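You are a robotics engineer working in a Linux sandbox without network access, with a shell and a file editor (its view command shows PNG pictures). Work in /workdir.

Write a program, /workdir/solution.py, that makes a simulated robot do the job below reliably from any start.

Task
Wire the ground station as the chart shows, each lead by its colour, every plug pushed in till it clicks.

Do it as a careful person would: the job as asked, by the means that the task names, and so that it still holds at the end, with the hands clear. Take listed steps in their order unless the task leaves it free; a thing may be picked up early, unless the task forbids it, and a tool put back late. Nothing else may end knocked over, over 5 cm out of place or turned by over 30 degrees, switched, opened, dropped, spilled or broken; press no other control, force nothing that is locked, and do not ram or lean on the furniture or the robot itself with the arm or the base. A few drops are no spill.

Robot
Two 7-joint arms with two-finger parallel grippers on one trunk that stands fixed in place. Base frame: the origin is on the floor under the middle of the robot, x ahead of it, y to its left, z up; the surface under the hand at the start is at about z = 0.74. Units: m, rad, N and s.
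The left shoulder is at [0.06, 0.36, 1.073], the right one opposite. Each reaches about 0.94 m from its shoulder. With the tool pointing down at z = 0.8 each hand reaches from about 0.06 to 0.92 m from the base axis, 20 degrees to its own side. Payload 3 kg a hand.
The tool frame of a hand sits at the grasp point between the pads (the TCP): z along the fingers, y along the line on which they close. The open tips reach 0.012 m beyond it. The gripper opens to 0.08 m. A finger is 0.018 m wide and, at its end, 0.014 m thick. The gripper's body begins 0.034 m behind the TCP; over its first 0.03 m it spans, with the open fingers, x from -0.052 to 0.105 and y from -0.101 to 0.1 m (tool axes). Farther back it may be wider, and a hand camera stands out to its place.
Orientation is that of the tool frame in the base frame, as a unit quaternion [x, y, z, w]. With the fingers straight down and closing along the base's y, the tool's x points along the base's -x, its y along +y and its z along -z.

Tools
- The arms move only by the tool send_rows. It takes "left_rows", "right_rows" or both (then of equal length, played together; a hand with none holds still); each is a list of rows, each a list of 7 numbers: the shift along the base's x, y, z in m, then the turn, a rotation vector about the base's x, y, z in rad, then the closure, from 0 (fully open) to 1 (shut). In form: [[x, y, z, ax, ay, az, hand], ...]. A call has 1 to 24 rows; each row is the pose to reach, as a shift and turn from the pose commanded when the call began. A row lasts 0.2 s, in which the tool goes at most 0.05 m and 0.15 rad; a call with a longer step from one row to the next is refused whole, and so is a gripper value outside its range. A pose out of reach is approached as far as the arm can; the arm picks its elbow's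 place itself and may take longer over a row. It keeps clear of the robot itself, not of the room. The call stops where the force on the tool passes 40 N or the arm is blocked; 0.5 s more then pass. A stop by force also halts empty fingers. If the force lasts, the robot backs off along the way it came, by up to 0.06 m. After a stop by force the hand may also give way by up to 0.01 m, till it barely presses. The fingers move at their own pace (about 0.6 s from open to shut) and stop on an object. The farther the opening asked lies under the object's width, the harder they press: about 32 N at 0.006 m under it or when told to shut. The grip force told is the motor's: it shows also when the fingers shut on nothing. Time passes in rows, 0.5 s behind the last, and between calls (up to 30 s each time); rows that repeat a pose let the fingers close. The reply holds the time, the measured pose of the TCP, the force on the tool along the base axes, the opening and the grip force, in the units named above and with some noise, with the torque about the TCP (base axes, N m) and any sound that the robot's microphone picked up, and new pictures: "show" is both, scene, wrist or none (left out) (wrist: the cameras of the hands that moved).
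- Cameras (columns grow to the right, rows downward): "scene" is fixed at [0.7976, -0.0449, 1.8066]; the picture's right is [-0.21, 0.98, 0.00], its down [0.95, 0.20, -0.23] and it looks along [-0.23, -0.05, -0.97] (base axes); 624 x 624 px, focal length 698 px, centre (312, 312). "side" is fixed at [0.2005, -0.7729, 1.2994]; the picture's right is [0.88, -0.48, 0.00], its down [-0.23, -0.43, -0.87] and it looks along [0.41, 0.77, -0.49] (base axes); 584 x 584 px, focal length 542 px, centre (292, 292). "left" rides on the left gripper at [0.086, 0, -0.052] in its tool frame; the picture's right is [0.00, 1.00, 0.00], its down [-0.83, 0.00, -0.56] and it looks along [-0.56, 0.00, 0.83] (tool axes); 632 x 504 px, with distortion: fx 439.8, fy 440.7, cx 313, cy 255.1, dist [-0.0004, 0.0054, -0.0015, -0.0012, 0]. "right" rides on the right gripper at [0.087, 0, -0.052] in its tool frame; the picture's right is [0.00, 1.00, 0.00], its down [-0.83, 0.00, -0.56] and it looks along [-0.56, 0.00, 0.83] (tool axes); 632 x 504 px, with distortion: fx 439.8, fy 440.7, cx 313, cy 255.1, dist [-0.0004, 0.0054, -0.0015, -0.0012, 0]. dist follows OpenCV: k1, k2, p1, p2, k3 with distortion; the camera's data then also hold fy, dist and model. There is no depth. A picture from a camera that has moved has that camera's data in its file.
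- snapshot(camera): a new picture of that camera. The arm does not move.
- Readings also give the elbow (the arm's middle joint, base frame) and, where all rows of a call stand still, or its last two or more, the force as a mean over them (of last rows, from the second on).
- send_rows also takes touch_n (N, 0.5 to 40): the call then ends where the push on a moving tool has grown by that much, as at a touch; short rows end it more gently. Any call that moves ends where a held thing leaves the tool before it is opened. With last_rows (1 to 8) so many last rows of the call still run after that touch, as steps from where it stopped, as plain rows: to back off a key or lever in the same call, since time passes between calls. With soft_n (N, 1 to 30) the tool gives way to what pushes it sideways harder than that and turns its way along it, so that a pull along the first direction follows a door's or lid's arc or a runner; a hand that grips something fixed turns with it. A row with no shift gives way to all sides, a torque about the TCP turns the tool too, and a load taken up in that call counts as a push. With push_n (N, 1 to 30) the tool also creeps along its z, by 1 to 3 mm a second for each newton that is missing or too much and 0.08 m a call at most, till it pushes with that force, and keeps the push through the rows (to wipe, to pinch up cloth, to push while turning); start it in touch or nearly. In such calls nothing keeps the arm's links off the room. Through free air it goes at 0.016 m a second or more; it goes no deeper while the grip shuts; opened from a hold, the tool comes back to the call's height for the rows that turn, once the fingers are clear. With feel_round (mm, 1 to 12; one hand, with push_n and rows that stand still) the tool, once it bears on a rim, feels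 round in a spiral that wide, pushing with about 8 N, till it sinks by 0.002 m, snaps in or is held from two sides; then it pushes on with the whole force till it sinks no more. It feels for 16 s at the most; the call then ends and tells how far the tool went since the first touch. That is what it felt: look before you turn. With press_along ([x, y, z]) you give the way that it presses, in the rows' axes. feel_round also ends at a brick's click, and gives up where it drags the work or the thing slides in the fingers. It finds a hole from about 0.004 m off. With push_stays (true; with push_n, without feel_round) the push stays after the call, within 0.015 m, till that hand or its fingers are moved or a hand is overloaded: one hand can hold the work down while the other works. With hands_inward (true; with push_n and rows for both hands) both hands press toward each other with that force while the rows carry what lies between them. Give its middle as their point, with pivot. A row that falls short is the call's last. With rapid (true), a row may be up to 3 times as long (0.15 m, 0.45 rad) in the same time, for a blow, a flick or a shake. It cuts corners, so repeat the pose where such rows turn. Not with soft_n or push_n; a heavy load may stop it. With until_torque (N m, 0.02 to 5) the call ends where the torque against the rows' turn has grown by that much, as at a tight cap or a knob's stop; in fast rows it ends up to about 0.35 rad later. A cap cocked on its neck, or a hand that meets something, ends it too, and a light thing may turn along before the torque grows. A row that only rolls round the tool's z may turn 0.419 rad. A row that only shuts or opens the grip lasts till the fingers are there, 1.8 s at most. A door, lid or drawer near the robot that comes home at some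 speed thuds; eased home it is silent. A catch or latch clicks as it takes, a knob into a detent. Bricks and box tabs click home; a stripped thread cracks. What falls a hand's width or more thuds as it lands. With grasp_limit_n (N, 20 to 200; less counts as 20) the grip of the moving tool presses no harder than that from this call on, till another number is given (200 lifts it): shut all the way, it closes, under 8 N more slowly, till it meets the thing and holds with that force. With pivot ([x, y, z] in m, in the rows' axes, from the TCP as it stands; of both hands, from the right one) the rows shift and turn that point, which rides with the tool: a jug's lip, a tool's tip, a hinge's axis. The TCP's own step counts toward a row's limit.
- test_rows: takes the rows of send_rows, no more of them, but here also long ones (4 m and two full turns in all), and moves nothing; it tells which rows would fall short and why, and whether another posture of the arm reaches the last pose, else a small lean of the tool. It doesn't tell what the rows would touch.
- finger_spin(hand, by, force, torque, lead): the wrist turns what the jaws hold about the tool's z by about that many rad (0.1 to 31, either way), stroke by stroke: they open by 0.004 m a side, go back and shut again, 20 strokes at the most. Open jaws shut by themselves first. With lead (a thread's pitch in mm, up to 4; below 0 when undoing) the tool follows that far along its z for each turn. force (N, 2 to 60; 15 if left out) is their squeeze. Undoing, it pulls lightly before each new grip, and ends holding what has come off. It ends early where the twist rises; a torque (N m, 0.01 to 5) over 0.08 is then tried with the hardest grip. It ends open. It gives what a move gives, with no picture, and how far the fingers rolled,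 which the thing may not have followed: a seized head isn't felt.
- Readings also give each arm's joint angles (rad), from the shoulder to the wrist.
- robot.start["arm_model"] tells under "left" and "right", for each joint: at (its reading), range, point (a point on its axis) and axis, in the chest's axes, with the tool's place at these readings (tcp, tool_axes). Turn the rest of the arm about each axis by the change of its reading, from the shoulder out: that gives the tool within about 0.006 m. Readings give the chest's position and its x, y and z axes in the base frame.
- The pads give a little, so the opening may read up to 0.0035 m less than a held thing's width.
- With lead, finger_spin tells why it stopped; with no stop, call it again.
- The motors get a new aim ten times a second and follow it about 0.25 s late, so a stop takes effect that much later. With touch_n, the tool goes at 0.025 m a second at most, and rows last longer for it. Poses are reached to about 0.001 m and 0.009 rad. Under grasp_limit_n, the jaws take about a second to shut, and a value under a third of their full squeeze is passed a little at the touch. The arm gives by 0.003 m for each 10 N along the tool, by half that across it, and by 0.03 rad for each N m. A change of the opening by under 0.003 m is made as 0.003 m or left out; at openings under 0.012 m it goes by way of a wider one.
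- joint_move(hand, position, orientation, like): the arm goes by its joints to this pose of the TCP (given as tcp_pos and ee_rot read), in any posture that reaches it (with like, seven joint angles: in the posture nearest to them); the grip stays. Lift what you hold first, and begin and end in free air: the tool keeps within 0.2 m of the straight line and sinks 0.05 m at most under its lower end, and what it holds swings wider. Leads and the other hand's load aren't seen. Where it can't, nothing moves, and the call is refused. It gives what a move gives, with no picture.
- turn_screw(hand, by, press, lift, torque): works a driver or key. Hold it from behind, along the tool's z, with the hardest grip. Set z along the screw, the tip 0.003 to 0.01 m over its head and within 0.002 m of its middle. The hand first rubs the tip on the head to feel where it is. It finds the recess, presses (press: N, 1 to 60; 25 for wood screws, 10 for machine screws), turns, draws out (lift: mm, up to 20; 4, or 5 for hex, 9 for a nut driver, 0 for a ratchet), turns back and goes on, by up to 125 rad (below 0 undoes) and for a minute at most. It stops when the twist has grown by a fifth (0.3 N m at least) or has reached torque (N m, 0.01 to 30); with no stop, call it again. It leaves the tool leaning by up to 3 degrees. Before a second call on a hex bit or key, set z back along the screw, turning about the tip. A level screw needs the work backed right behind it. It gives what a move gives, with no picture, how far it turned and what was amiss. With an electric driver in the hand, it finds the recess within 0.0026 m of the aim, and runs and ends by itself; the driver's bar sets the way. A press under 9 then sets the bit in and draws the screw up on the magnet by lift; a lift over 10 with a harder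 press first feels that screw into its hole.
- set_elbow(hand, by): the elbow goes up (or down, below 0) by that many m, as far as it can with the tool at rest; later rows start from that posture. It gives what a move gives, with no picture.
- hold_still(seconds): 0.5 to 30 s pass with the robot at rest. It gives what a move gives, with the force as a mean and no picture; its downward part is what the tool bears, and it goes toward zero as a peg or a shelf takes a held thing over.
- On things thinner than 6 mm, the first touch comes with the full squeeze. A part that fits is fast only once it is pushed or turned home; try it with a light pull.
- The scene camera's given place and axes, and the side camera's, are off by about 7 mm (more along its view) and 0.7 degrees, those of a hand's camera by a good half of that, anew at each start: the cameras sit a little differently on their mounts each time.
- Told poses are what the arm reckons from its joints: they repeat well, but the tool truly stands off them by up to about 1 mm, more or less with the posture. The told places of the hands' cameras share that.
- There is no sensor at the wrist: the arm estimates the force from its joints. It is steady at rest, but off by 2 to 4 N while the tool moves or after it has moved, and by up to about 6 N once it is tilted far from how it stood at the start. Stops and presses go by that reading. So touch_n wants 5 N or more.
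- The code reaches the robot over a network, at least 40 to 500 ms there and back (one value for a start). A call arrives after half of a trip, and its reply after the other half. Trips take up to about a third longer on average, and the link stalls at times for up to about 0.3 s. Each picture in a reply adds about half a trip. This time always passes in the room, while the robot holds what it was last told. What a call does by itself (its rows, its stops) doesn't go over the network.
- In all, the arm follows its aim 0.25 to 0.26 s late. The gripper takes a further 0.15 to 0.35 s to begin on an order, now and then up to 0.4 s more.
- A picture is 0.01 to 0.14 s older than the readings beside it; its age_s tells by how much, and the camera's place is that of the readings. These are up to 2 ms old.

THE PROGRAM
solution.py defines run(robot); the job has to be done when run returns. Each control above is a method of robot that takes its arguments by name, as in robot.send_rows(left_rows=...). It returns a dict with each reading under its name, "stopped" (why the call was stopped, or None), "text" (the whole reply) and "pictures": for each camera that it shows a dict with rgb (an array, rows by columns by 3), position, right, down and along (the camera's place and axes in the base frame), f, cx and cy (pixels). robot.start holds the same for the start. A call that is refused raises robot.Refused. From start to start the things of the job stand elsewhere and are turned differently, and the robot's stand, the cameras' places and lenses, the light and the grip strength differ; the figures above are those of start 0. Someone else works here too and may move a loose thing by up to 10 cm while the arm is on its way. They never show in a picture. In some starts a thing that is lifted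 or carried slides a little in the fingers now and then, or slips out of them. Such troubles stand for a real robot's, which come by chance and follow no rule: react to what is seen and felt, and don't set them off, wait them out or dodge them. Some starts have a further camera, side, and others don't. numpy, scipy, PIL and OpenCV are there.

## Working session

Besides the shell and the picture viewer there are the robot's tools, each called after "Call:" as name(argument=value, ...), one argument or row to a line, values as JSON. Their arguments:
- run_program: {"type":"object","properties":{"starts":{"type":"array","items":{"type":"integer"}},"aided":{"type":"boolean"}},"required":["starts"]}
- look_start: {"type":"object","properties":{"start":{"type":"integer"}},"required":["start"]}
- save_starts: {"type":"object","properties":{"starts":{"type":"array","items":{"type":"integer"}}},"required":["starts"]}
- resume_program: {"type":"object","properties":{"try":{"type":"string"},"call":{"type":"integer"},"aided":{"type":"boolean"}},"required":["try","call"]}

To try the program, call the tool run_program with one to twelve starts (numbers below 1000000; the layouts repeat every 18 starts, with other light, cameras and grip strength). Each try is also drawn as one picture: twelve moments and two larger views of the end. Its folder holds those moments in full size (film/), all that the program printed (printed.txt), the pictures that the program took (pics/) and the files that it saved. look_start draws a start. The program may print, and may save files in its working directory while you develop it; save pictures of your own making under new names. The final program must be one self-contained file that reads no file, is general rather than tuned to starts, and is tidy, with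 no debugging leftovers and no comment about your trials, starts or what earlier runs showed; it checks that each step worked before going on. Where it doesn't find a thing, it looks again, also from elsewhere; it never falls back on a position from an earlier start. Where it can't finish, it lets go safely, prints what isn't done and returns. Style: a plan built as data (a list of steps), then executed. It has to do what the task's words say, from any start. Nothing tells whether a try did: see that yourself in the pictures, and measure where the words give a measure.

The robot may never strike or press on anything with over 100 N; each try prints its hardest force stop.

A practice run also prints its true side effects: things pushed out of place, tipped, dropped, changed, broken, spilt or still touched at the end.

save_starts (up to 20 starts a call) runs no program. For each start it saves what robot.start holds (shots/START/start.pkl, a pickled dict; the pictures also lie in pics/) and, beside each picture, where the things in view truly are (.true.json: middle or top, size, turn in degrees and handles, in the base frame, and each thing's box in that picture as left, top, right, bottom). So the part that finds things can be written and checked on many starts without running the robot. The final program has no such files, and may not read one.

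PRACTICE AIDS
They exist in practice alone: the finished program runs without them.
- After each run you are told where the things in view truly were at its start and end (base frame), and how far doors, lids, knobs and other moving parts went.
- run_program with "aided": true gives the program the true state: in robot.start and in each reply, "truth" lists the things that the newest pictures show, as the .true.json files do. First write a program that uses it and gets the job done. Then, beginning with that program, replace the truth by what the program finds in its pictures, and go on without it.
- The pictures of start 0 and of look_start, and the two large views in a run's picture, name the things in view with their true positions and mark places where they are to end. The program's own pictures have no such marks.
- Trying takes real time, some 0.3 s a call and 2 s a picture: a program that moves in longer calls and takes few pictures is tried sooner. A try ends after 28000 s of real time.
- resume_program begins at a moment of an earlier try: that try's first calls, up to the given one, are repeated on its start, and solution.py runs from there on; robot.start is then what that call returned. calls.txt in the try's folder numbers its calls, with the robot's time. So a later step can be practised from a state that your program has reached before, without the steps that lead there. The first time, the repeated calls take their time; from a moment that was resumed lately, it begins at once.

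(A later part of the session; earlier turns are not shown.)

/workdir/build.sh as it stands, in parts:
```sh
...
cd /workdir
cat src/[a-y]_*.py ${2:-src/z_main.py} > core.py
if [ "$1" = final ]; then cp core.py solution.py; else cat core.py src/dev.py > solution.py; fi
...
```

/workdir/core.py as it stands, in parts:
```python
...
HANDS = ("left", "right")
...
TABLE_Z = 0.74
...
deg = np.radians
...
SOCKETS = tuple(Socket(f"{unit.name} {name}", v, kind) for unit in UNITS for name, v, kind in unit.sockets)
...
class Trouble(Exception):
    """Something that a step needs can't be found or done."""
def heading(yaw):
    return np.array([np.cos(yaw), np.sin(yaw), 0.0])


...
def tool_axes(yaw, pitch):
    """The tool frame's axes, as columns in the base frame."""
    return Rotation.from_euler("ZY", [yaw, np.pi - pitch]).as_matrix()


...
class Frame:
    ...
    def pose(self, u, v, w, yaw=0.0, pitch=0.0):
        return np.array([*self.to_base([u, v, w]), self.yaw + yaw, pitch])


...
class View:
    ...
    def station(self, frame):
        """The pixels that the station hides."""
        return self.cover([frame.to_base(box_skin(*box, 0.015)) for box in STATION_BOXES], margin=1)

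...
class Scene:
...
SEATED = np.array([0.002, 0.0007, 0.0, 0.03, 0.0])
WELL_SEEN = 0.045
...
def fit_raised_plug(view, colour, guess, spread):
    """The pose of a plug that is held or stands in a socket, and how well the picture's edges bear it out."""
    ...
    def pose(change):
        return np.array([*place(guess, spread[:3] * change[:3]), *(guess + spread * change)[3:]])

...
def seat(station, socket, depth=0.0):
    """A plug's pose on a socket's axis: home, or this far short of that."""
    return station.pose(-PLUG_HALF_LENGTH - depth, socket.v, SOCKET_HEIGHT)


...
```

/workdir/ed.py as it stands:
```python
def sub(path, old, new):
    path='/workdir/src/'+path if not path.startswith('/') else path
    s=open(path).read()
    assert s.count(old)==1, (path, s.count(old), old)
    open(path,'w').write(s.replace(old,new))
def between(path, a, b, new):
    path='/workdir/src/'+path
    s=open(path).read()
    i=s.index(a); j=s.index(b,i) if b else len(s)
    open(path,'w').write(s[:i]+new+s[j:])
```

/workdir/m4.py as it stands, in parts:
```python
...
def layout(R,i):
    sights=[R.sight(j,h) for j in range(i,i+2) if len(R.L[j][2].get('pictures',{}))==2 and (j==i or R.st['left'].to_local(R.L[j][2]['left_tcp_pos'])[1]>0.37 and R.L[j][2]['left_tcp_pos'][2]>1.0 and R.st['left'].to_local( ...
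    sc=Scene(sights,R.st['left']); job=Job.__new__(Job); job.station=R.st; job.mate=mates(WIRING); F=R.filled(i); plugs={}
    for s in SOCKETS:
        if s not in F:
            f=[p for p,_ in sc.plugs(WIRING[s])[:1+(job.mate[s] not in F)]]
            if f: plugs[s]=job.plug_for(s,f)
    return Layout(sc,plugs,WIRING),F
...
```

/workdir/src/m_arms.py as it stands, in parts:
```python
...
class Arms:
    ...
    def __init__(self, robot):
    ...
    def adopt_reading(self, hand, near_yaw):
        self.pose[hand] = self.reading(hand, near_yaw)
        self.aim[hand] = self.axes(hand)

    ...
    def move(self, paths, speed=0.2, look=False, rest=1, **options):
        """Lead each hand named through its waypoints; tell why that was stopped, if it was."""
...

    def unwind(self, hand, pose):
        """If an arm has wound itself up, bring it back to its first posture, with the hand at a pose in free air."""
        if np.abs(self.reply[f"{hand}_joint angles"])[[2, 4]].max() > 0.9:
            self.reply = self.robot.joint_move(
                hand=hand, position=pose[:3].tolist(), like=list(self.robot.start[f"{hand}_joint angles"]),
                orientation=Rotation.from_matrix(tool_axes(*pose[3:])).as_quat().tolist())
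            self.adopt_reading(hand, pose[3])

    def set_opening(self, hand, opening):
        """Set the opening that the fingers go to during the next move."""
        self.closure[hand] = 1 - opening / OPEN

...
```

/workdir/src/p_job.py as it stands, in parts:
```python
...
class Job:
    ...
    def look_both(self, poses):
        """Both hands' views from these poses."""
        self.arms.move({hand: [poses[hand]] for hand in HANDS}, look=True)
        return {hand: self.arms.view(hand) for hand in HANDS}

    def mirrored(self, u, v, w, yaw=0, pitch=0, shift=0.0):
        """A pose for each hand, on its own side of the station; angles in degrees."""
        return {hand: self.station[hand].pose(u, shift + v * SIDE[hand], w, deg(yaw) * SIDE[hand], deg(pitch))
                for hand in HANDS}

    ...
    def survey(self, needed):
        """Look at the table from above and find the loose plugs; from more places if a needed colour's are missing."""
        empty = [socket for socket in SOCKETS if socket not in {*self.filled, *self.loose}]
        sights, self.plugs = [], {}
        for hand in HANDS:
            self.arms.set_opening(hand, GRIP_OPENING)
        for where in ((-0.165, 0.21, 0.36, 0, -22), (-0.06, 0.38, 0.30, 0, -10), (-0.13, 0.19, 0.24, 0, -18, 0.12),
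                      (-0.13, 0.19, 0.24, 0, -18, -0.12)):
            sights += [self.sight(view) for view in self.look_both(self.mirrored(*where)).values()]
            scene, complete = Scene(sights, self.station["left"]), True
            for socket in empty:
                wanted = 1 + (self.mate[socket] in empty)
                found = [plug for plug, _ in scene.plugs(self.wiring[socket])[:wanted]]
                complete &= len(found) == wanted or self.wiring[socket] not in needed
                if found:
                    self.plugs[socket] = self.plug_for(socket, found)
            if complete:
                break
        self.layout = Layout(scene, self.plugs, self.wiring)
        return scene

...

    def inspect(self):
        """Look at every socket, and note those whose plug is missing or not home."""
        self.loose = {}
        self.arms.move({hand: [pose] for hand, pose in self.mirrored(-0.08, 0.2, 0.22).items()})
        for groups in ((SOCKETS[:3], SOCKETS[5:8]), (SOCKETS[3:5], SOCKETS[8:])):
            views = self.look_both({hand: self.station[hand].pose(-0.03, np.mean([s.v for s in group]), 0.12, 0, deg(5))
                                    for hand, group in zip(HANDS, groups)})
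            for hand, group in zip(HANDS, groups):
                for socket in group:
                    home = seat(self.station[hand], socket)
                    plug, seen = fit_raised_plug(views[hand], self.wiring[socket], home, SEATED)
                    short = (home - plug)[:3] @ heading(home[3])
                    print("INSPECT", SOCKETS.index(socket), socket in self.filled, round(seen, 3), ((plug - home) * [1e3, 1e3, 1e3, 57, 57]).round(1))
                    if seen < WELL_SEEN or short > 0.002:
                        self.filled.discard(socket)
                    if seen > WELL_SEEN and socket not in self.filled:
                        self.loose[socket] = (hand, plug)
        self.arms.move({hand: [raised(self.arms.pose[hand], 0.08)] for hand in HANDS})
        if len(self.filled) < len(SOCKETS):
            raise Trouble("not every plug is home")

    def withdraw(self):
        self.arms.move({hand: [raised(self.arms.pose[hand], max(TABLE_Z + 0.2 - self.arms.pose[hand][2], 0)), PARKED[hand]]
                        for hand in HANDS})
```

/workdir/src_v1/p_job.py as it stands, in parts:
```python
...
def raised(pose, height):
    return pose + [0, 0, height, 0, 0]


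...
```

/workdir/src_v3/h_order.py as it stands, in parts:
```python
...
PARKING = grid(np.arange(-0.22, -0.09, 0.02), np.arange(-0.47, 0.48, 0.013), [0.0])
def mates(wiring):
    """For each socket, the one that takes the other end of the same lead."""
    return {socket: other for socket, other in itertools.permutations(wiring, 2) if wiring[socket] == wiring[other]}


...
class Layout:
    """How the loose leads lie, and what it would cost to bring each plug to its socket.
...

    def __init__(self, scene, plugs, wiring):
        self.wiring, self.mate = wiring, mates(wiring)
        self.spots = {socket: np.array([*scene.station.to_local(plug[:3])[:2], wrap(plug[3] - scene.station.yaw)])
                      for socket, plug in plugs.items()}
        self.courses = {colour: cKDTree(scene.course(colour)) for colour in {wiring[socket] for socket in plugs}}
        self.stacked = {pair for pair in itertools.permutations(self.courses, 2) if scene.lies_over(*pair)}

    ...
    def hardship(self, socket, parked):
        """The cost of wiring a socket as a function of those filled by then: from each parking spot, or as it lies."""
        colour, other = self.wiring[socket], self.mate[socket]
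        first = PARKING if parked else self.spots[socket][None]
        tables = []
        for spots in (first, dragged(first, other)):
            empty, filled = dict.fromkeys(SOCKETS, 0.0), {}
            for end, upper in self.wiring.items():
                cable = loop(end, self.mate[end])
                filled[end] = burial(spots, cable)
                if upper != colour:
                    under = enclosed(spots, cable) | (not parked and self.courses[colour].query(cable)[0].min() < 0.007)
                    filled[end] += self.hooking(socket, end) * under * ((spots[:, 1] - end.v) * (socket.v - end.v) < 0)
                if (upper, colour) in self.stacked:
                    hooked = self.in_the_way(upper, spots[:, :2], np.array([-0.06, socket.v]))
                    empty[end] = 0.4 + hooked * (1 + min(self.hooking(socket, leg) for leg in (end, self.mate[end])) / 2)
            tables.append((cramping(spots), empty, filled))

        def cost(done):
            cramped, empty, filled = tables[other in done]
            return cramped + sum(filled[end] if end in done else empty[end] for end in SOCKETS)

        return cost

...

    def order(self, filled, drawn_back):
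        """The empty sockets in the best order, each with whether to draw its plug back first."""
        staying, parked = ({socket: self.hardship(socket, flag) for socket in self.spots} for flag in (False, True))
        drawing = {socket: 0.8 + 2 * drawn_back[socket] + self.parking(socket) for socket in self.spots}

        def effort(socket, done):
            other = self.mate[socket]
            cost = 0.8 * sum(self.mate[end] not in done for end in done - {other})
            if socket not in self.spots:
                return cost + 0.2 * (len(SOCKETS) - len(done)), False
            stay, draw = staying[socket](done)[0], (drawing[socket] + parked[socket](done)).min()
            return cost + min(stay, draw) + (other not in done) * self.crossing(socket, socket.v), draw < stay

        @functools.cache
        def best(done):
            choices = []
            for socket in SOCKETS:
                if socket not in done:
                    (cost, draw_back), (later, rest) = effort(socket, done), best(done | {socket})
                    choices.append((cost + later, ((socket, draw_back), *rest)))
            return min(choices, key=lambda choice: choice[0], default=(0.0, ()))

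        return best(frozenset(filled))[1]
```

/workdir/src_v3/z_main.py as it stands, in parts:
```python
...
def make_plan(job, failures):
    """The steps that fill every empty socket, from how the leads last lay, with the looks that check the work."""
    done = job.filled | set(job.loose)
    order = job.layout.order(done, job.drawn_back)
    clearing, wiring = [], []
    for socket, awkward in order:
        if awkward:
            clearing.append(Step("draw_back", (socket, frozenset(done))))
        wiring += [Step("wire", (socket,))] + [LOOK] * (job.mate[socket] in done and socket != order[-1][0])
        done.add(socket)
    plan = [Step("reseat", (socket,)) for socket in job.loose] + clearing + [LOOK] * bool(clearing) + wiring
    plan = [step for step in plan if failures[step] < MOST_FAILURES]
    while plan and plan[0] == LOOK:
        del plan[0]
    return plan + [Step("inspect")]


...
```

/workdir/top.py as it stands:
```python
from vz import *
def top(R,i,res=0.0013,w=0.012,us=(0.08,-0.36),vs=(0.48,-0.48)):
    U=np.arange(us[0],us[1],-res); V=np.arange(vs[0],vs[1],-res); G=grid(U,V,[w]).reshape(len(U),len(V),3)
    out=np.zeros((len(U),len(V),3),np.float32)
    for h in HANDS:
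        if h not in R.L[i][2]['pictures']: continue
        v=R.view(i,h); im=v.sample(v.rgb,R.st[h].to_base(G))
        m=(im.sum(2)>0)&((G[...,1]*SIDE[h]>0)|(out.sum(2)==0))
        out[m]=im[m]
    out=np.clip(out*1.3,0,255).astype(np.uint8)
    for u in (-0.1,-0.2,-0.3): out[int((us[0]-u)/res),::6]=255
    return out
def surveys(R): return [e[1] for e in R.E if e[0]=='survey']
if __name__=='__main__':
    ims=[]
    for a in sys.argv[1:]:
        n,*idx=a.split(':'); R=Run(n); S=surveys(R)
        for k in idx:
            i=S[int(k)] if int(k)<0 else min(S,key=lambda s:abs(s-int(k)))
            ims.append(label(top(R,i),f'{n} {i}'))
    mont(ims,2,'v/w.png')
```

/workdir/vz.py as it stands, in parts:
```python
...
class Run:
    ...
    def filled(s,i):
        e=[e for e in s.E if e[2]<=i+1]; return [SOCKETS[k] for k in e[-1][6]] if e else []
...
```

Call:
resume_program(
  try="009_start2",
  call=228,
)

```text
start 2: the program ran to its end; ended at 637 s after 3 calls; force stops 0; side effects: none; picture: runs/010_start2/film.png
truly, at the start (base frame, m): yellow lead middle [0.352, 0.229, 0.743]; yellow plug middle [0.492, 0.191, 0.746], turned -125.0 degrees; yellow plug middle [0.419, 0.108, 0.747], turned -129.0 degrees; green lead middle [0.335, -0.267, 0.743]; green plug middle [0.433, -0.172, 0.746], turned -65.0 degrees; green plug middle [0.471, -0.254, 0.746], turned -65.0 degrees; white lead middle [0.429, -0.119, 0.745]; white plug middle [0.561, -0.083, 0.746], turned -95.0 degrees; white plug middle [0.553, -0.173, 0.746], turned -95.0 degrees; red lead middle [0.409, 0.359, 0.743]; red plug middle [0.542, 0.327, 0.746], turned -123.0 degrees; red plug middle [0.493, 0.251, 0.746], turned -123.0 degrees; blue lead middle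 [0.424, 0.096, 0.743]; blue plug middle [0.56, 0.088, 0.746], turned -114.0 degrees; blue plug middle [0.525, 0.005, 0.746], turned -113.0 degrees; wiring chart middle [0.828, 0.027, 0.873], turned -84.0 degrees
truly, at the end (base frame, m): yellow lead middle [0.45, 0.195, 0.761]; yellow plug middle [0.578, 0.219, 0.782], turned -90.0 degrees; yellow plug middle [0.578, 0.147, 0.782], turned -90.0 degrees; green lead middle [0.276, -0.331, 0.742]; green plug middle [0.364, -0.244, 0.746], turned -49.0 degrees; green plug middle [0.411, -0.292, 0.746], turned -73.0 degrees; white lead middle [0.461, -0.08, 0.762]; white plug middle [0.578, 0.043, 0.782], turned -90.0 degrees; white plug middle [0.578, -0.202, 0.782], turned -90.0 degrees; red lead middle [0.385, 0.349, 0.743]; red plug middle [0.492, 0.304, 0.746], turned -124.0 degrees; red plug middle [0.493, 0.251, 0.746], turned -123.0 degrees; blue lead middle [0.45, -0.189, 0.762]; blue plug middle [0.576, -0.129, 0.782], turned -90.0 degrees; blue plug middle [0.576, -0.254, 0.782], turned -90.0 degrees
right [-1.958, 0.222, 2.253, 2.672, 2.864, -0.572, -3.288] [ 0.3068 -0.3081  0.9174] 623.9
time_s: 629.6
left_tcp_pos: [0.4206, 0.4652, 1.1]
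left_ee_rot: [-0.002, 0.995, 0.001, -0.097]
left_force: [-1.4, 1.0, -1.3]
left_moment: [0.05, -0.09, 0.03]
left_width: 0.0237
left_finger_force: 0.0
left_joint angles: [1.641, 0.908, -2.159, 2.367, 0.572, 1.562, -0.857]
left_elbow: [0.113, 0.1349, 1.3029]
right_tcp_pos: [0.4249, -0.2104, 1.1001]
right_ee_rot: [0.0, 0.981, 0.001, -0.192]
right_force: [-0.1, -1.6, 0.4]
right_moment: [0.53, 0.03, -0.43]
right_width: 0.0238
right_finger_force: 0.1
right_joint angles: [0.412, -0.257, -0.08, 2.234, 0.106, 1.529, 0.316]
right_elbow: [0.062, -0.3659, 1.4]
chest position: [0.0, -0.0001, 1.0732]
chest axes: [[1.0, 0.0, 0.0], [0.0, 1.0, 0.0], [0.0, 0.0, 1.0]]
right [0.412, -0.257, -0.08, 2.234, 0.106, 1.529, 0.316] [ 0.4249 -0.2104  1.1001] 629.6
left [1.641, 0.908, -2.159, 2.367, 0.572, 1.562, -0.857] [0.4206 0.4652 1.1   ] 629.6
time_s: 634.2
left_tcp_pos: [0.4252, 0.2105, 1.1002]
left_ee_rot: [0.001, 0.982, 0.0, -0.189]
left_force: [-1.5, 2.4, 0.8]
left_moment: [-0.09, -0.26, 0.17]
left_width: 0.0237
left_finger_force: 0.1
left_joint angles: [0.099, -0.264, 0.209, 2.234, 0.161, 1.534, 0.255]
left_elbow: [0.0538, 0.3429, 1.3991]
right_tcp_pos: [0.4248, -0.2101, 1.1001]
right_ee_rot: [0.0, 0.981, 0.001, -0.192]
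right_force: [0.7, -0.6, 0.5]
right_moment: [0.32, 0.05, -0.26]
right_width: 0.0238
right_finger_force: 0.1
right_joint angles: [0.412, -0.257, -0.079, 2.234, 0.108, 1.529, 0.314]
right_elbow: [0.062, -0.3659, 1.4]
chest position: [-0.0001, 0.0001, 1.0732]
chest axes: [[1.0, 0.0, 0.0001], [0.0, 1.0, -0.0001], [-0.0001, 0.0001, 1.0]]
left [0.099, -0.264, 0.209, 2.234, 0.161, 1.534, 0.255] [0.4252 0.2105 1.1002] 634.2
None [0.4194 0.5    1.0998] [ 0.42   -0.5     1.1002]
```

```bash
cd /workdir && rm src/exp_unwind.py && cat > /tmp/e2.py <<'EOF'
from ed import *
between('m_arms.py','    def unwind(self','    def set_opening','''    def unwind(self, hand, pose):
        """Bring an arm that has wound itself up to a pose in free air, in its first posture; tell whether it had."""
        if np.abs(self.reply[f"{hand}_joint angles"])[[2, 4]].max() < 0.9:
            return False
        self.reply = self.robot.joint_move(
            hand=hand, position=pose[:3].tolist(), like=list(self.robot.start[f"{hand}_joint angles"]),
            orientation=Rotation.from_matrix(tool_axes(*pose[3:])).as_quat().tolist())
        self.adopt_reading(hand, pose[3])
        return True

''')
sub('p_job.py','''        """Both hands' views from these poses."""
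        self.arms.move({hand: [poses[hand]] for hand in HANDS}, look=True)
''','''        """Both hands' views from these poses. High over the table, the arms' postures are put in order as well."""
        paths = {hand: [poses[hand]] for hand in HANDS}
        self.arms.move(paths, look=True)
        if any([self.arms.unwind(hand, poses[hand]) for hand in HANDS if poses[hand][2] > TABLE_Z + 0.35]):
            self.arms.move(paths, look=True)
''')
between('p_job.py','    def inspect(self)','    def withdraw','''    def inspect(self):
        """Look down on every socket, and note those whose plug is missing or not home."""
        self.loose = {}
        self.arms.move({hand: [pose] for hand, pose in self.mirrored(-0.08, 0.2, 0.22).items()})
        for groups in ((SOCKETS[:3], SOCKETS[5:8]), (SOCKETS[3:5], SOCKETS[8:])):
            views = self.look_both({hand: self.station[hand].pose(-0.02, np.mean([s.v for s in group]), 0.17, 0, deg(-10))
                                    for hand, group in zip(HANDS, groups)})
            for hand, group in zip(HANDS, groups):
                for socket in group:
                    home = seat(self.station[hand], socket)
                    plug, seen = fit_raised_plug(views[hand], self.wiring[socket], home, SEATED)
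                    short = (home - plug)[:3] @ heading(home[3])
                    print("INSPECT", SOCKETS.index(socket), socket in self.filled, round(seen, 3), ((plug - home) * [1e3, 1e3, 1e3, 57, 57]).round(1))
                    if seen < WELL_SEEN or short > 0.002:
                        self.filled.discard(socket)
                    if seen > WELL_SEEN and socket not in self.filled:
                        self.loose[socket] = (hand, plug)
        self.arms.move({hand: [raised(self.arms.pose[hand], 0.05)] for hand in HANDS})
        if len(self.filled) < len(SOCKETS):
            raise Trouble("not every plug is home")

''')
sub('h_order.py','''    def __init__(self, scene, plugs, wiring):
        self.wiring, self.mate = wiring, mates(wiring)
''','''    def __init__(self, scene, plugs, wiring, drawn_back):
        self.wiring, self.mate, self.drawn_back = wiring, mates(wiring), drawn_back
''')
sub('h_order.py','''        first = PARKING if parked else self.spots[socket][None]
''','''        first = PARKING if parked else self.spots[socket][None]
        untouched = not parked and not self.drawn_back[socket]
''')
sub('h_order.py','(not parked and self.courses[colour]','(untouched and self.courses[colour]')
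sub('h_order.py','def order(self, filled, drawn_back):','def order(self, filled):')
sub('h_order.py','2 * drawn_back[socket]','2 * self.drawn_back[socket]')
sub('p_job.py','Layout(scene, self.plugs, self.wiring)','Layout(scene, self.plugs, self.wiring, self.drawn_back)')
sub('z_main.py','job.layout.order(done, job.drawn_back)','job.layout.order(done)')
EOF
python3 /tmp/e2.py && cat m4.py && ./build.sh dev
```

```text
from vz import *
from top import surveys
import time,sys
from collections import Counter
def layout(R,i):
    sights=[R.sight(j,h) for j in range(i,i+2) if len(R.L[j][2].get('pictures',{}))==2 and (j==i or R.st['left'].to_local(R.L[j][2]['left_tcp_pos'])[1]>0.37 and R.L[j][2]['left_tcp_pos'][2]>1.0 and R.st['left'].to_local(R.L[j][2]['left_tcp_pos'])[0]>-0.07) for h in HANDS]
    sc=Scene(sights,R.st['left']); job=Job.__new__(Job); job.station=R.st; job.mate=mates(WIRING); F=R.filled(i); plugs={}
    for s in SOCKETS:
        if s not in F:
            f=[p for p,_ in sc.plugs(WIRING[s])[:1+(job.mate[s] not in F)]]
            if f: plugs[s]=job.plug_for(s,f)
    return Layout(sc,plugs,WIRING),F
if __name__=='__main__':
  for n in sys.argv[1:]:
    R=Run(n); t=time.time(); Y,F=layout(R,surveys(R)[0]); o=Y.order(F,Counter()); done=set(F); out=[]
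    for s,d in o:
        if d:
            c=0.8+Y.parking(s)+Y.hardship(s,True)(done); j=c.argmin(); p=Y.spots[s]
            out.append(f'{SOCKETS.index(s)}{WIRING[s][0]}*({p[0]*1e3:.0f},{p[1]*1e3:.0f}>{PARKING[j,0]*1e3:.0f},{PARKING[j,1]*1e3:.0f} {c[j]:.1f})')
        else:
            c=Y.hardship(s,False)(done)[0]; out.append(f'{SOCKETS.index(s)}{WIRING[s][0]}'+(f'({c:.1f})' if c>0.15 else ''))
        done.add(s)
    print(n[9:],' '.join(a[0]+'>'+b[0] for a,b in Y.stacked),'|',' '.join(out),f'{time.time()-t:.1f}s')
```

```bash
cd /workdir && sed -i 's/Layout(sc,plugs,WIRING)/Layout(sc,plugs,WIRING,Counter())/; s/Y.order(F,Counter())/Y.order(F)/' m4.py && python3 m4.py 009_start13 009_start2; rm -rf runs/00[5-7]_*/pics runs/008_*/pics runs/009_*/pics; du -sh runs; df -h /workdir | tail -1
```

```text
13 y>b | 1y 2y 9b 7b 4w*(-31,-132>-100,-80 1.3) 8w*(-77,-209>-100,-197 0.9) 3g(0.7) 6g 5r 0r*(-64,386>-140,388 1.2) 2.5s
2 y>b w>g | 1y 2y 9b(0.9) 7b*(-29,81>-100,76 1.2) 4w*(-32,-93>-100,-80 1.2) 8w*(-39,-181>-100,-197 1.2) 3g*(-157,-180>-140,-119 2.7) 6g*(-119,-262>-140,-301 1.2) 5r(0.4) 0r*(-49,318>-100,297 1.1) 2.3s
1.5G	runs
/dev/vda        252G  3.1G   79G   4% /
```

Call:
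run_program(
  starts=[36,37,38,39,40,41,43,45,50,51,52,53],
  aided=true,
)

```text
start 36: the program ran to its end; ended at 781 s after 235 calls; force stops 0; side effects: none; picture: runs/011_start36/film.png
truly, at the start (base frame, m): yellow lead middle [0.43, 0.052, 0.742]; yellow plug middle [0.567, 0.075, 0.746], turned -99.0 degrees; yellow plug middle [0.552, -0.013, 0.746], turned -99.0 degrees; green lead middle [0.496, -0.379, 0.744]; green plug middle [0.595, -0.285, 0.746], turned -66.0 degrees; green plug middle [0.632, -0.368, 0.746], turned -66.0 degrees; white lead middle [0.525, -0.306, 0.743]; white plug middle [0.603, -0.185, 0.746], turned -53.0 degrees; white plug middle [0.661, -0.275, 0.746], turned -58.0 degrees; red lead middle [0.576, 0.157, 0.743]; red plug middle [0.697, 0.201, 0.746], turned -81.0 degrees; red plug middle [0.711, 0.112, 0.746], turned -81.0 degrees; blue lead middle [0.541, -0.202, 0.744]; blue plug middle [0.658, -0.123, 0.746], turned -76.0 degrees; blue plug middle [0.672, -0.217, 0.746], turned -69.0 degrees
truly, at the end (base frame, m): yellow lead middle [0.6, 0.146, 0.761]; yellow plug middle [0.728, 0.169, 0.782], turned -90.0 degrees; yellow plug middle [0.728, 0.097, 0.782], turned -90.0 degrees; green lead middle [0.603, -0.038, 0.76]; green plug middle [0.726, 0.045, 0.782], turned -90.0 degrees; green plug middle [0.726, -0.127, 0.782], turned -90.0 degrees; white lead middle [0.61, -0.131, 0.763]; white plug middle [0.728, -0.007, 0.782], turned -90.0 degrees; white plug middle [0.728, -0.252, 0.782], turned -90.0 degrees; red lead middle [0.621, 0.079, 0.761]; red plug middle [0.726, 0.221, 0.782], turned -90.0 degrees; red plug middle [0.726, -0.075, 0.782], turned -90.0 degrees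; blue lead middle [0.6, -0.248, 0.76]; blue plug middle [0.726, -0.179, 0.782], turned -90.0 degrees; blue plug middle [0.726, -0.304, 0.782], turned -90.0 degrees
real 801s cpu 59s; All plugs are in. | robot 781.1

start 37: the program ran to its end; ended at 657 s after 219 calls; force stops 0; side effects: none; picture: runs/011_start37/film.png
truly, at the start (base frame, m): yellow lead middle [0.461, 0.284, 0.743]; yellow plug middle [0.605, 0.278, 0.746], turned -110.0 degrees; yellow plug middle [0.562, 0.198, 0.746], turned -106.0 degrees; green lead middle [0.482, -0.21, 0.743]; green plug middle [0.615, -0.179, 0.746], turned -96.0 degrees; green plug middle [0.606, -0.269, 0.746], turned -96.0 degrees; white lead middle [0.396, -0.023, 0.744]; white plug middle [0.532, -0.002, 0.747], turned -99.0 degrees; white plug middle [0.519, -0.087, 0.746], turned -104.0 degrees; red lead middle [0.436, 0.339, 0.744]; red plug middle [0.553, 0.408, 0.746], turned -78.0 degrees; red plug middle [0.572, 0.32, 0.747], turned -78.0 degrees; blue lead middle [0.476, -0.034, 0.743]; blue plug middle [0.59, 0.041, 0.746], turned -76.0 degrees; blue plug middle [0.612, -0.047, 0.746], turned -76.0 degrees; wiring chart middle [0.904, 0.11, 0.873], turned -86.0 degrees
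truly, at the end (base frame, m): yellow lead middle [0.5, 0.298, 0.759]; yellow plug middle [0.628, 0.319, 0.782], turned -90.0 degrees; yellow plug middle [0.628, 0.247, 0.782], turned -90.0 degrees; green lead middle [0.502, 0.112, 0.761]; green plug middle [0.626, 0.195, 0.782], turned -90.0 degrees; green plug middle [0.626, 0.023, 0.783], turned -90.0 degrees; white lead middle [0.511, 0.023, 0.76]; white plug middle [0.628, 0.143, 0.782], turned -90.0 degrees; white plug middle [0.628, -0.102, 0.782], turned -90.0 degrees; red lead middle [0.52, 0.222, 0.763]; red plug middle [0.626, 0.371, 0.782], turned -90.0 degrees; red plug middle [0.626, 0.075, 0.782], turned -90.0 degrees; blue lead middle [0.5, -0.081, 0.76]; blue plug middle [0.626, -0.029, 0.782], turned -91.0 degrees; blue plug middle [0.626, -0.154, 0.782], turned -90.0 degrees
real 740s cpu 57s; All plugs are in. | robot 657.1

start 38: the program ran to its end; ended at 781 s after 264 calls; force stops 0; side effects: none; picture: runs/011_start38/film.png
truly, at the start (base frame, m): yellow lead middle [0.352, 0.229, 0.743]; yellow plug middle [0.492, 0.191, 0.746], turned -125.0 degrees; yellow plug middle [0.419, 0.108, 0.747], turned -129.0 degrees; green lead middle [0.335, -0.267, 0.743]; green plug middle [0.433, -0.172, 0.746], turned -65.0 degrees; green plug middle [0.471, -0.254, 0.746], turned -65.0 degrees; white lead middle [0.429, -0.119, 0.745]; white plug middle [0.561, -0.083, 0.746], turned -95.0 degrees; white plug middle [0.553, -0.173, 0.746], turned -95.0 degrees; red lead middle [0.409, 0.359, 0.743]; red plug middle [0.542, 0.327, 0.746], turned -123.0 degrees; red plug middle [0.493, 0.251, 0.746], turned -123.0 degrees; blue lead middle [0.424, 0.096, 0.743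]; blue plug middle [0.56, 0.088, 0.746], turned -114.0 degrees; blue plug middle [0.525, 0.005, 0.746], turned -113.0 degrees; wiring chart middle [0.828, 0.027, 0.873], turned -84.0 degrees
truly, at the end (base frame, m): yellow lead middle [0.45, 0.18, 0.758]; yellow plug middle [0.578, 0.219, 0.782], turned -90.0 degrees; yellow plug middle [0.578, 0.147, 0.782], turned -90.0 degrees; green lead middle [0.469, -0.031, 0.764]; green plug middle [0.576, 0.095, 0.782], turned -89.0 degrees; green plug middle [0.576, -0.077, 0.783], turned -90.0 degrees; white lead middle [0.462, -0.079, 0.759]; white plug middle [0.578, 0.043, 0.782], turned -90.0 degrees; white plug middle [0.578, -0.202, 0.782], turned -90.0 degrees; red lead middle [0.469, 0.122, 0.764]; red plug middle [0.576, 0.271, 0.782], turned -90.0 degrees; red plug middle [0.576, -0.025, 0.782], turned -90.0 degrees; blue lead middle [0.498, -0.111, 0.77]; blue plug middle [0.574, -0.128, 0.782], turned -93.0 degrees; blue plug middle [0.573, -0.251, 0.782], turned -97.0 degrees
real 911s cpu 71s; All plugs are in. | robot 780.8

start 39: the program ran to its end; ended at 836 s after 275 calls; force stops 1, the hardest at 94 N; side effects: none; picture: runs/011_start39/film.png
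truly, at the start (base frame, m): yellow lead middle [0.47, 0.215, 0.743]; yellow plug middle [0.604, 0.18, 0.746], turned -123.0 degrees; yellow plug middle [0.554, 0.105, 0.746], turned -123.0 degrees; green lead middle [0.555, -0.385, 0.743]; green plug middle [0.629, -0.271, 0.746], turned -52.0 degrees; green plug middle [0.685, -0.342, 0.746], turned -52.0 degrees; white lead middle [0.549, -0.158, 0.743]; white plug middle [0.681, -0.115, 0.746], turned -91.0 degrees; white plug middle [0.679, -0.205, 0.746], turned -91.0 degrees; red lead middle [0.536, 0.359, 0.743]; red plug middle [0.673, 0.369, 0.746], turned -105.0 degrees; red plug middle [0.649, 0.282, 0.746], turned -105.0 degrees; blue lead middle [0.542, -0.019, 0.743]; blue plug middle [0.668, 0.035, 0.746], turned -86.0 degrees; blue plug middle [0.674, -0.055, 0.746], turned -86.0 degrees
truly, at the end (base frame, m): yellow lead middle [0.6, 0.172, 0.759]; yellow plug middle [0.728, 0.219, 0.782], turned -90.0 degrees; yellow plug middle [0.728, 0.147, 0.782], turned -90.0 degrees; green lead middle [0.606, -0.008, 0.764]; green plug middle [0.725, 0.095, 0.783], turned -89.0 degrees; green plug middle [0.726, -0.077, 0.783], turned -90.0 degrees; white lead middle [0.612, -0.092, 0.759]; white plug middle [0.727, 0.043, 0.782], turned -89.0 degrees; white plug middle [0.727, -0.202, 0.782], turned -91.0 degrees; red lead middle [0.619, 0.122, 0.765]; red plug middle [0.726, 0.271, 0.782], turned -90.0 degrees; red plug middle [0.726, -0.025, 0.782], turned -90.0 degrees; blue lead middle [0.641, -0.128, 0.77]; blue plug middle [0.726, -0.129, 0.782], turned -91.0 degrees; blue plug middle [0.724, -0.253, 0.782], turned -93.0 degrees
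real 1041s cpu 63s; All plugs are in. | robot 835.4

start 40: the program ran to its end; ended at 748 s after 237 calls; force stops 0; side effects: none; picture: runs/011_start40/film.png
truly, at the start (base frame, m): yellow lead middle [0.385, 0.31, 0.743]; yellow plug middle [0.522, 0.287, 0.746], turned -118.0 degrees; yellow plug middle [0.479, 0.208, 0.746], turned -118.0 degrees; green lead middle [0.396, -0.172, 0.743]; green plug middle [0.526, -0.13, 0.746], turned -91.0 degrees; green plug middle [0.524, -0.22, 0.746], turned -91.0 degrees; white lead middle [0.331, 0.021, 0.743]; white plug middle [0.465, 0.013, 0.746], turned -106.0 degrees; white plug middle [0.442, -0.063, 0.746], turned -114.0 degrees; red lead middle [0.482, 0.439, 0.743]; red plug middle [0.58, 0.535, 0.746], turned -65.0 degrees; red plug middle [0.618, 0.454, 0.746], turned -65.0 degrees; blue lead middle [0.424, 0.1, 0.743]; blue plug middle [0.551, 0.152, 0.746], turned -86.0 degrees; blue plug middle [0.555, 0.062, 0.746], turned -93.0 degrees; wiring chart middle [0.857, 0.045, 0.873], turned -89.0 degrees
truly, at the end (base frame, m): yellow lead middle [0.451, 0.302, 0.759]; yellow plug middle [0.578, 0.319, 0.782], turned -90.0 degrees; yellow plug middle [0.578, 0.247, 0.782], turned -90.0 degrees; green lead middle [0.452, 0.112, 0.76]; green plug middle [0.576, 0.195, 0.782], turned -90.0 degrees; green plug middle [0.576, 0.023, 0.782], turned -90.0 degrees; white lead middle [0.461, 0.022, 0.76]; white plug middle [0.578, 0.143, 0.782], turned -90.0 degrees; white plug middle [0.578, -0.102, 0.782], turned -90.0 degrees; red lead middle [0.47, 0.218, 0.762]; red plug middle [0.574, 0.371, 0.782], turned -91.0 degrees; red plug middle [0.576, 0.075, 0.782],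 turned -90.0 degrees; blue lead middle [0.45, -0.087, 0.761]; blue plug middle [0.576, -0.029, 0.782], turned -91.0 degrees; blue plug middle [0.576, -0.154, 0.782], turned -90.0 degrees
real 810s cpu 60s; All plugs are in. | robot 748.2

start 41: the program ran to its end; ended at 714 s after 231 calls; force stops 0; side effects: none; picture: runs/011_start41/film.png
truly, at the start (base frame, m): yellow lead middle [0.594, 0.242, 0.746]; yellow plug middle [0.718, 0.173, 0.746], turned -143.0 degrees; yellow plug middle [0.635, 0.109, 0.747], turned -133.0 degrees; green lead middle [0.44, -0.338, 0.742]; green plug middle [0.545, -0.251, 0.746], turned -70.0 degrees; green plug middle [0.576, -0.336, 0.746], turned -70.0 degrees; white lead middle [0.522, -0.13, 0.743]; white plug middle [0.655, -0.091, 0.746], turned -93.0 degrees; white plug middle [0.651, -0.181, 0.746], turned -93.0 degrees; red lead middle [0.554, 0.269, 0.743]; red plug middle [0.648, 0.368, 0.746], turned -63.0 degrees; red plug middle [0.69, 0.288, 0.746], turned -64.0 degrees; blue lead middle [0.573, 0.111, 0.743]; blue plug middle [0.705, 0.103, 0.746], turned -123.0 degrees; blue plug middle [0.676, 0.016, 0.746], turned -116.0 degrees
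truly, at the end (base frame, m): yellow lead middle [0.602, 0.201, 0.761]; yellow plug middle [0.728, 0.219, 0.782], turned -90.0 degrees; yellow plug middle [0.728, 0.147, 0.782], turned -90.0 degrees; green lead middle [0.602, 0.012, 0.76]; green plug middle [0.726, 0.095, 0.782], turned -89.0 degrees; green plug middle [0.726, -0.077, 0.782], turned -90.0 degrees; white lead middle [0.611, -0.079, 0.76]; white plug middle [0.728, 0.043, 0.782], turned -90.0 degrees; white plug middle [0.728, -0.202, 0.782], turned -90.0 degrees; red lead middle [0.621, 0.122, 0.76]; red plug middle [0.726, 0.271, 0.782], turned -90.0 degrees; red plug middle [0.725, -0.025, 0.782], turned -89.0 degrees; blue lead middle [0.604, -0.17, 0.757]; blue plug middle [0.725, -0.128, 0.781], turned -92.0 degrees; blue plug middle [0.726, -0.254, 0.782], turned -91.0 degrees
real 824s cpu 58s; All plugs are in. | robot 714.3

start 43: the program ran to its end; ended at 781 s after 259 calls; force stops 0; side effects: none; picture: runs/011_start43/film.png
truly, at the start (base frame, m): yellow lead middle [0.387, 0.191, 0.743]; yellow plug middle [0.496, 0.277, 0.746], turned -70.0 degrees; yellow plug middle [0.526, 0.193, 0.746], turned -70.0 degrees; green lead middle [0.433, -0.196, 0.744]; green plug middle [0.524, -0.101, 0.747], turned -68.0 degrees; green plug middle [0.577, -0.186, 0.746], turned -70.0 degrees; white lead middle [0.419, -0.089, 0.743]; white plug middle [0.553, -0.053, 0.746], turned -94.0 degrees; white plug middle [0.547, -0.145, 0.746], turned -94.0 degrees; red lead middle [0.446, 0.394, 0.743]; red plug middle [0.581, 0.414, 0.746], turned -101.0 degrees; red plug middle [0.565, 0.326, 0.746], turned -101.0 degrees; blue lead middle [0.457, 0.112, 0.743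]; blue plug middle [0.602, 0.133, 0.746], turned -121.0 degrees; blue plug middle [0.556, 0.056, 0.746], turned -121.0 degrees
truly, at the end (base frame, m): yellow lead middle [0.501, 0.216, 0.759]; yellow plug middle [0.628, 0.269, 0.782], turned -90.0 degrees; yellow plug middle [0.628, 0.197, 0.782], turned -90.0 degrees; green lead middle [0.503, 0.063, 0.759]; green plug middle [0.626, 0.145, 0.782], turned -90.0 degrees; green plug middle [0.626, -0.027, 0.782], turned -90.0 degrees; white lead middle [0.511, -0.028, 0.76]; white plug middle [0.628, 0.093, 0.782], turned -90.0 degrees; white plug middle [0.628, -0.152, 0.782], turned -90.0 degrees; red lead middle [0.519, 0.173, 0.766]; red plug middle [0.625, 0.321, 0.783], turned -91.0 degrees; red plug middle [0.626, 0.025, 0.782], turned -90.0 degrees; blue lead middle [0.503, -0.128, 0.763]; blue plug middle [0.626, -0.079, 0.782], turned -90.0 degrees; blue plug middle [0.625, -0.203, 0.782], turned -92.0 degrees
real 865s cpu 70s; All plugs are in. | robot 781.4

start 45: the program ran to its end; ended at 597 s after 202 calls; force stops 0; side effects: none; picture: runs/011_start45/film.png
truly, at the start (base frame, m): yellow lead middle [0.425, 0.167, 0.743]; yellow plug middle [0.505, 0.28, 0.746], turned -54.0 degrees; yellow plug middle [0.558, 0.207, 0.746], turned -54.0 degrees; green lead middle [0.4, -0.22, 0.743]; green plug middle [0.535, -0.241, 0.746], turned -118.0 degrees; green plug middle [0.493, -0.321, 0.746], turned -118.0 degrees; white lead middle [0.419, 0.001, 0.744]; white plug middle [0.549, 0.048, 0.746], turned -89.0 degrees; white plug middle [0.55, -0.043, 0.746], turned -89.0 degrees; red lead middle [0.502, 0.443, 0.743]; red plug middle [0.636, 0.416, 0.746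], turned -120.0 degrees; red plug middle [0.591, 0.338, 0.746], turned -120.0 degrees; blue lead middle [0.416, 0.007, 0.743]; blue plug middle [0.529, 0.084, 0.746], turned -72.0 degrees; blue plug middle [0.553, -0.001, 0.746], turned -76.0 degrees; wiring chart middle [0.885, 0.175, 0.873], turned -90.0 degrees
truly, at the end (base frame, m): yellow lead middle [0.5, 0.22, 0.759]; yellow plug middle [0.628, 0.269, 0.782], turned -90.0 degrees; yellow plug middle [0.628, 0.197, 0.782], turned -90.0 degrees; green lead middle [0.502, 0.062, 0.76]; green plug middle [0.626, 0.145, 0.782], turned -90.0 degrees; green plug middle [0.626, -0.027, 0.782], turned -90.0 degrees; white lead middle [0.51, -0.028, 0.761]; white plug middle [0.628, 0.093, 0.782], turned -90.0 degrees; white plug middle [0.628, -0.152, 0.782], turned -90.0 degrees; red lead middle [0.519, 0.173, 0.766]; red plug middle [0.626, 0.321, 0.783], turned -90.0 degrees; red plug middle [0.626, 0.025, 0.783], turned -90.0 degrees; blue lead middle [0.502, -0.127, 0.759]; blue plug middle [0.626, -0.079, 0.782], turned -90.0 degrees; blue plug middle [0.625, -0.204, 0.782], turned -89.0 degrees
real 655s cpu 51s; All plugs are in. | robot 596.8

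start 50: the program ran to its end; ended at 564 s after 190 calls; force stops 0; side effects: none; picture: runs/011_start50/film.png
truly, at the start (base frame, m): yellow lead middle [0.37, 0.133, 0.743]; yellow plug middle [0.505, 0.165, 0.746], turned -95.0 degrees; yellow plug middle [0.496, 0.075, 0.746], turned -95.0 degrees; green lead middle [0.462, -0.454, 0.743]; green plug middle [0.539, -0.341, 0.746], turned -54.0 degrees; green plug middle [0.593, -0.414, 0.746], turned -54.0 degrees; white lead middle [0.472, -0.266, 0.743]; white plug middle [0.585, -0.246, 0.746], turned -77.0 degrees; white plug middle [0.605, -0.333, 0.746], turned -77.0 degrees; red lead middle [0.347, 0.257, 0.742]; red plug middle [0.472, 0.313, 0.746], turned -85.0 degrees; red plug middle [0.48, 0.223, 0.746], turned -85.0 degrees; blue lead middle [0.411, -0.019, 0.743]; blue plug middle [0.537, 0.034, 0.746], turned -86.0 degrees; blue plug middle [0.543, -0.056, 0.746], turned -86.0 degrees; wiring chart middle [0.886, 0.051, 0.873], turned -94.0 degrees
truly, at the end (base frame, m): yellow lead middle [0.499, 0.13, 0.759]; yellow plug middle [0.628, 0.169, 0.782], turned -90.0 degrees; yellow plug middle [0.628, 0.097, 0.782], turned -90.0 degrees; green lead middle [0.502, -0.038, 0.76]; green plug middle [0.625, 0.045, 0.783], turned -90.0 degrees; green plug middle [0.626, -0.127, 0.782], turned -90.0 degrees; white lead middle [0.518, -0.106, 0.76]; white plug middle [0.628, -0.007, 0.782], turned -90.0 degrees; white plug middle [0.628, -0.252, 0.782], turned -90.0 degrees; red lead middle [0.519, 0.073, 0.766]; red plug middle [0.626, 0.221, 0.782], turned -90.0 degrees; red plug middle [0.626, -0.075, 0.782], turned -90.0 degrees; blue lead middle [0.5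, -0.232, 0.761]; blue plug middle [0.625, -0.179, 0.783], turned -90.0 degrees; blue plug middle [0.626, -0.304, 0.782], turned -90.0 degrees
real 647s cpu 45s; All plugs are in. | robot 564.4

start 51: the program ran to its end; ended at 676 s after 217 calls; force stops 0; side effects: none; picture: runs/011_start51/film.png
truly, at the start (base frame, m): yellow lead middle [0.457, 0.208, 0.743]; yellow plug middle [0.594, 0.226, 0.746], turned -101.0 degrees; yellow plug middle [0.577, 0.138, 0.746], turned -101.0 degrees; green lead middle [0.381, -0.335, 0.743]; green plug middle [0.48, -0.241, 0.746], turned -66.0 degrees; green plug middle [0.517, -0.323, 0.746], turned -66.0 degrees; white lead middle [0.443, -0.025, 0.743]; white plug middle [0.58, 0.004, 0.746], turned -97.0 degrees; white plug middle [0.567, -0.085, 0.746], turned -97.0 degrees; red lead middle [0.579, 0.351, 0.743]; red plug middle [0.676, 0.432, 0.746], turned -59.0 degrees; red plug middle [0.722, 0.355, 0.746], turned -59.0 degrees; blue lead middle [0.43, 0.006, 0.743]; blue plug middle [0.559, 0.048, 0.746], turned -92.0 degrees; blue plug middle [0.56, -0.042, 0.746], turned -93.0 degrees; wiring chart middle [0.872, 0.074, 0.873], turned -93.0 degrees
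truly, at the end (base frame, m): yellow lead middle [0.5, 0.196, 0.761]; yellow plug middle [0.628, 0.219, 0.782], turned -90.0 degrees; yellow plug middle [0.628, 0.147, 0.782], turned -90.0 degrees; green lead middle [0.502, 0.012, 0.759]; green plug middle [0.625, 0.095, 0.781], turned -90.0 degrees; green plug middle [0.626, -0.077, 0.782], turned -90.0 degrees; white lead middle [0.512, -0.089, 0.76]; white plug middle [0.628, 0.043, 0.782], turned -90.0 degrees; white plug middle [0.628, -0.202, 0.782], turned -90.0 degrees; red lead middle [0.564, 0.292, 0.752]; red plug middle [0.626, 0.271, 0.782], turned -91.0 degrees; red plug middle [0.721, 0.355, 0.746], turned -63.0 degrees; blue lead middle [0.514, -0.146, 0.764]; blue plug middle [0.626, -0.129, 0.782], turned -90.0 degrees; blue plug middle [0.626, -0.254, 0.782], turned -91.0 degrees
real 788s cpu 127s; Not wired: POWER 12 V | robot 676.2

start 52: the program ran to its end; ended at 611 s after 200 calls; force stops 0; side effects: none; picture: runs/011_start52/film.png
truly, at the start (base frame, m): yellow lead middle [0.387, 0.262, 0.743]; yellow plug middle [0.526, 0.255, 0.746], turned -112.0 degrees; yellow plug middle [0.493, 0.172, 0.746], turned -112.0 degrees; green lead middle [0.463, -0.238, 0.743]; green plug middle [0.595, -0.2, 0.746], turned -93.0 degrees; green plug middle [0.589, -0.29, 0.746], turned -93.0 degrees; white lead middle [0.451, -0.096, 0.743]; white plug middle [0.583, -0.054, 0.746], turned -91.0 degrees; white plug middle [0.581, -0.144, 0.746], turned -91.0 degrees; red lead middle [0.447, 0.484, 0.743]; red plug middle [0.583, 0.468, 0.746], turned -116.0 degrees; red plug middle [0.543, 0.387, 0.746], turned -116.0 degrees; blue lead middle [0.439, 0.116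, 0.743]; blue plug middle [0.576, 0.113, 0.746], turned -110.0 degrees; blue plug middle [0.545, 0.029, 0.746], turned -110.0 degrees
truly, at the end (base frame, m): yellow lead middle [0.5, 0.246, 0.759]; yellow plug middle [0.628, 0.269, 0.782], turned -90.0 degrees; yellow plug middle [0.628, 0.197, 0.782], turned -90.0 degrees; green lead middle [0.503, 0.062, 0.76]; green plug middle [0.626, 0.145, 0.782], turned -90.0 degrees; green plug middle [0.626, -0.027, 0.782], turned -90.0 degrees; white lead middle [0.512, -0.039, 0.76]; white plug middle [0.628, 0.093, 0.782], turned -90.0 degrees; white plug middle [0.628, -0.152, 0.782], turned -90.0 degrees; red lead middle [0.519, 0.173, 0.765]; red plug middle [0.626, 0.321, 0.782], turned -90.0 degrees; red plug middle [0.626, 0.025, 0.782], turned -90.0 degrees; blue lead middle [0.513, -0.097, 0.764]; blue plug middle [0.625, -0.079, 0.783], turned -89.0 degrees; blue plug middle [0.626, -0.204, 0.782], turned -90.0 degrees
real 666s cpu 48s; All plugs are in. | robot 610.6

start 53: the program ran to its end; ended at 1042 s after 309 calls; force stops 0; side effects: none; picture: runs/011_start53/film.png
truly, at the start (base frame, m): yellow lead middle [0.326, -0.012, 0.743]; yellow plug middle [0.414, 0.095, 0.746], turned -59.0 degrees; yellow plug middle [0.463, 0.019, 0.746], turned -62.0 degrees; green lead middle [0.332, -0.424, 0.743]; green plug middle [0.458, -0.373, 0.746], turned -87.0 degrees; green plug middle [0.462, -0.463, 0.746], turned -87.0 degrees; white lead middle [0.349, -0.225, 0.743]; white plug middle [0.494, -0.219, 0.746], turned -115.0 degrees; white plug middle [0.455, -0.3, 0.746], turned -115.0 degrees; red lead middle [0.385, 0.108, 0.743]; red plug middle [0.458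, 0.224, 0.746], turned -51.0 degrees; red plug middle [0.514, 0.154, 0.746], turned -51.0 degrees; blue lead middle [0.292, -0.108, 0.743]; blue plug middle [0.429, -0.094, 0.746], turned -102.0 degrees; blue plug middle [0.407, -0.182, 0.746], turned -104.0 degrees; wiring chart middle [0.757, -0.046, 0.873], turned -89.0 degrees
truly, at the end (base frame, m): yellow lead middle [0.468, -0.057, 0.764]; yellow plug middle [0.528, 0.119, 0.782], turned -89.0 degrees; yellow plug middle [0.51, -0.086, 0.75], turned 3.0 degrees; green lead middle [0.402, -0.088, 0.762]; green plug middle [0.526, -0.005, 0.782], turned -90.0 degrees; green plug middle [0.526, -0.177, 0.783], turned -90.0 degrees; white lead middle [0.436, -0.218, 0.77]; white plug middle [0.528, -0.057, 0.782], turned -90.0 degrees; white plug middle [0.528, -0.302, 0.782], turned -90.0 degrees; red lead middle [0.42, 0.023, 0.76]; red plug middle [0.526, 0.171, 0.782], turned -90.0 degrees; red plug middle [0.526, -0.125, 0.782], turned -90.0 degrees; blue lead middle [0.425, -0.236, 0.762]; blue plug middle [0.526, -0.228, 0.782], turned -92.0 degrees; blue plug middle [0.526, -0.354, 0.782], turned -91.0 degrees
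real 1218s cpu 230s; Not wired: RECORDER IN | robot 1042.3
```

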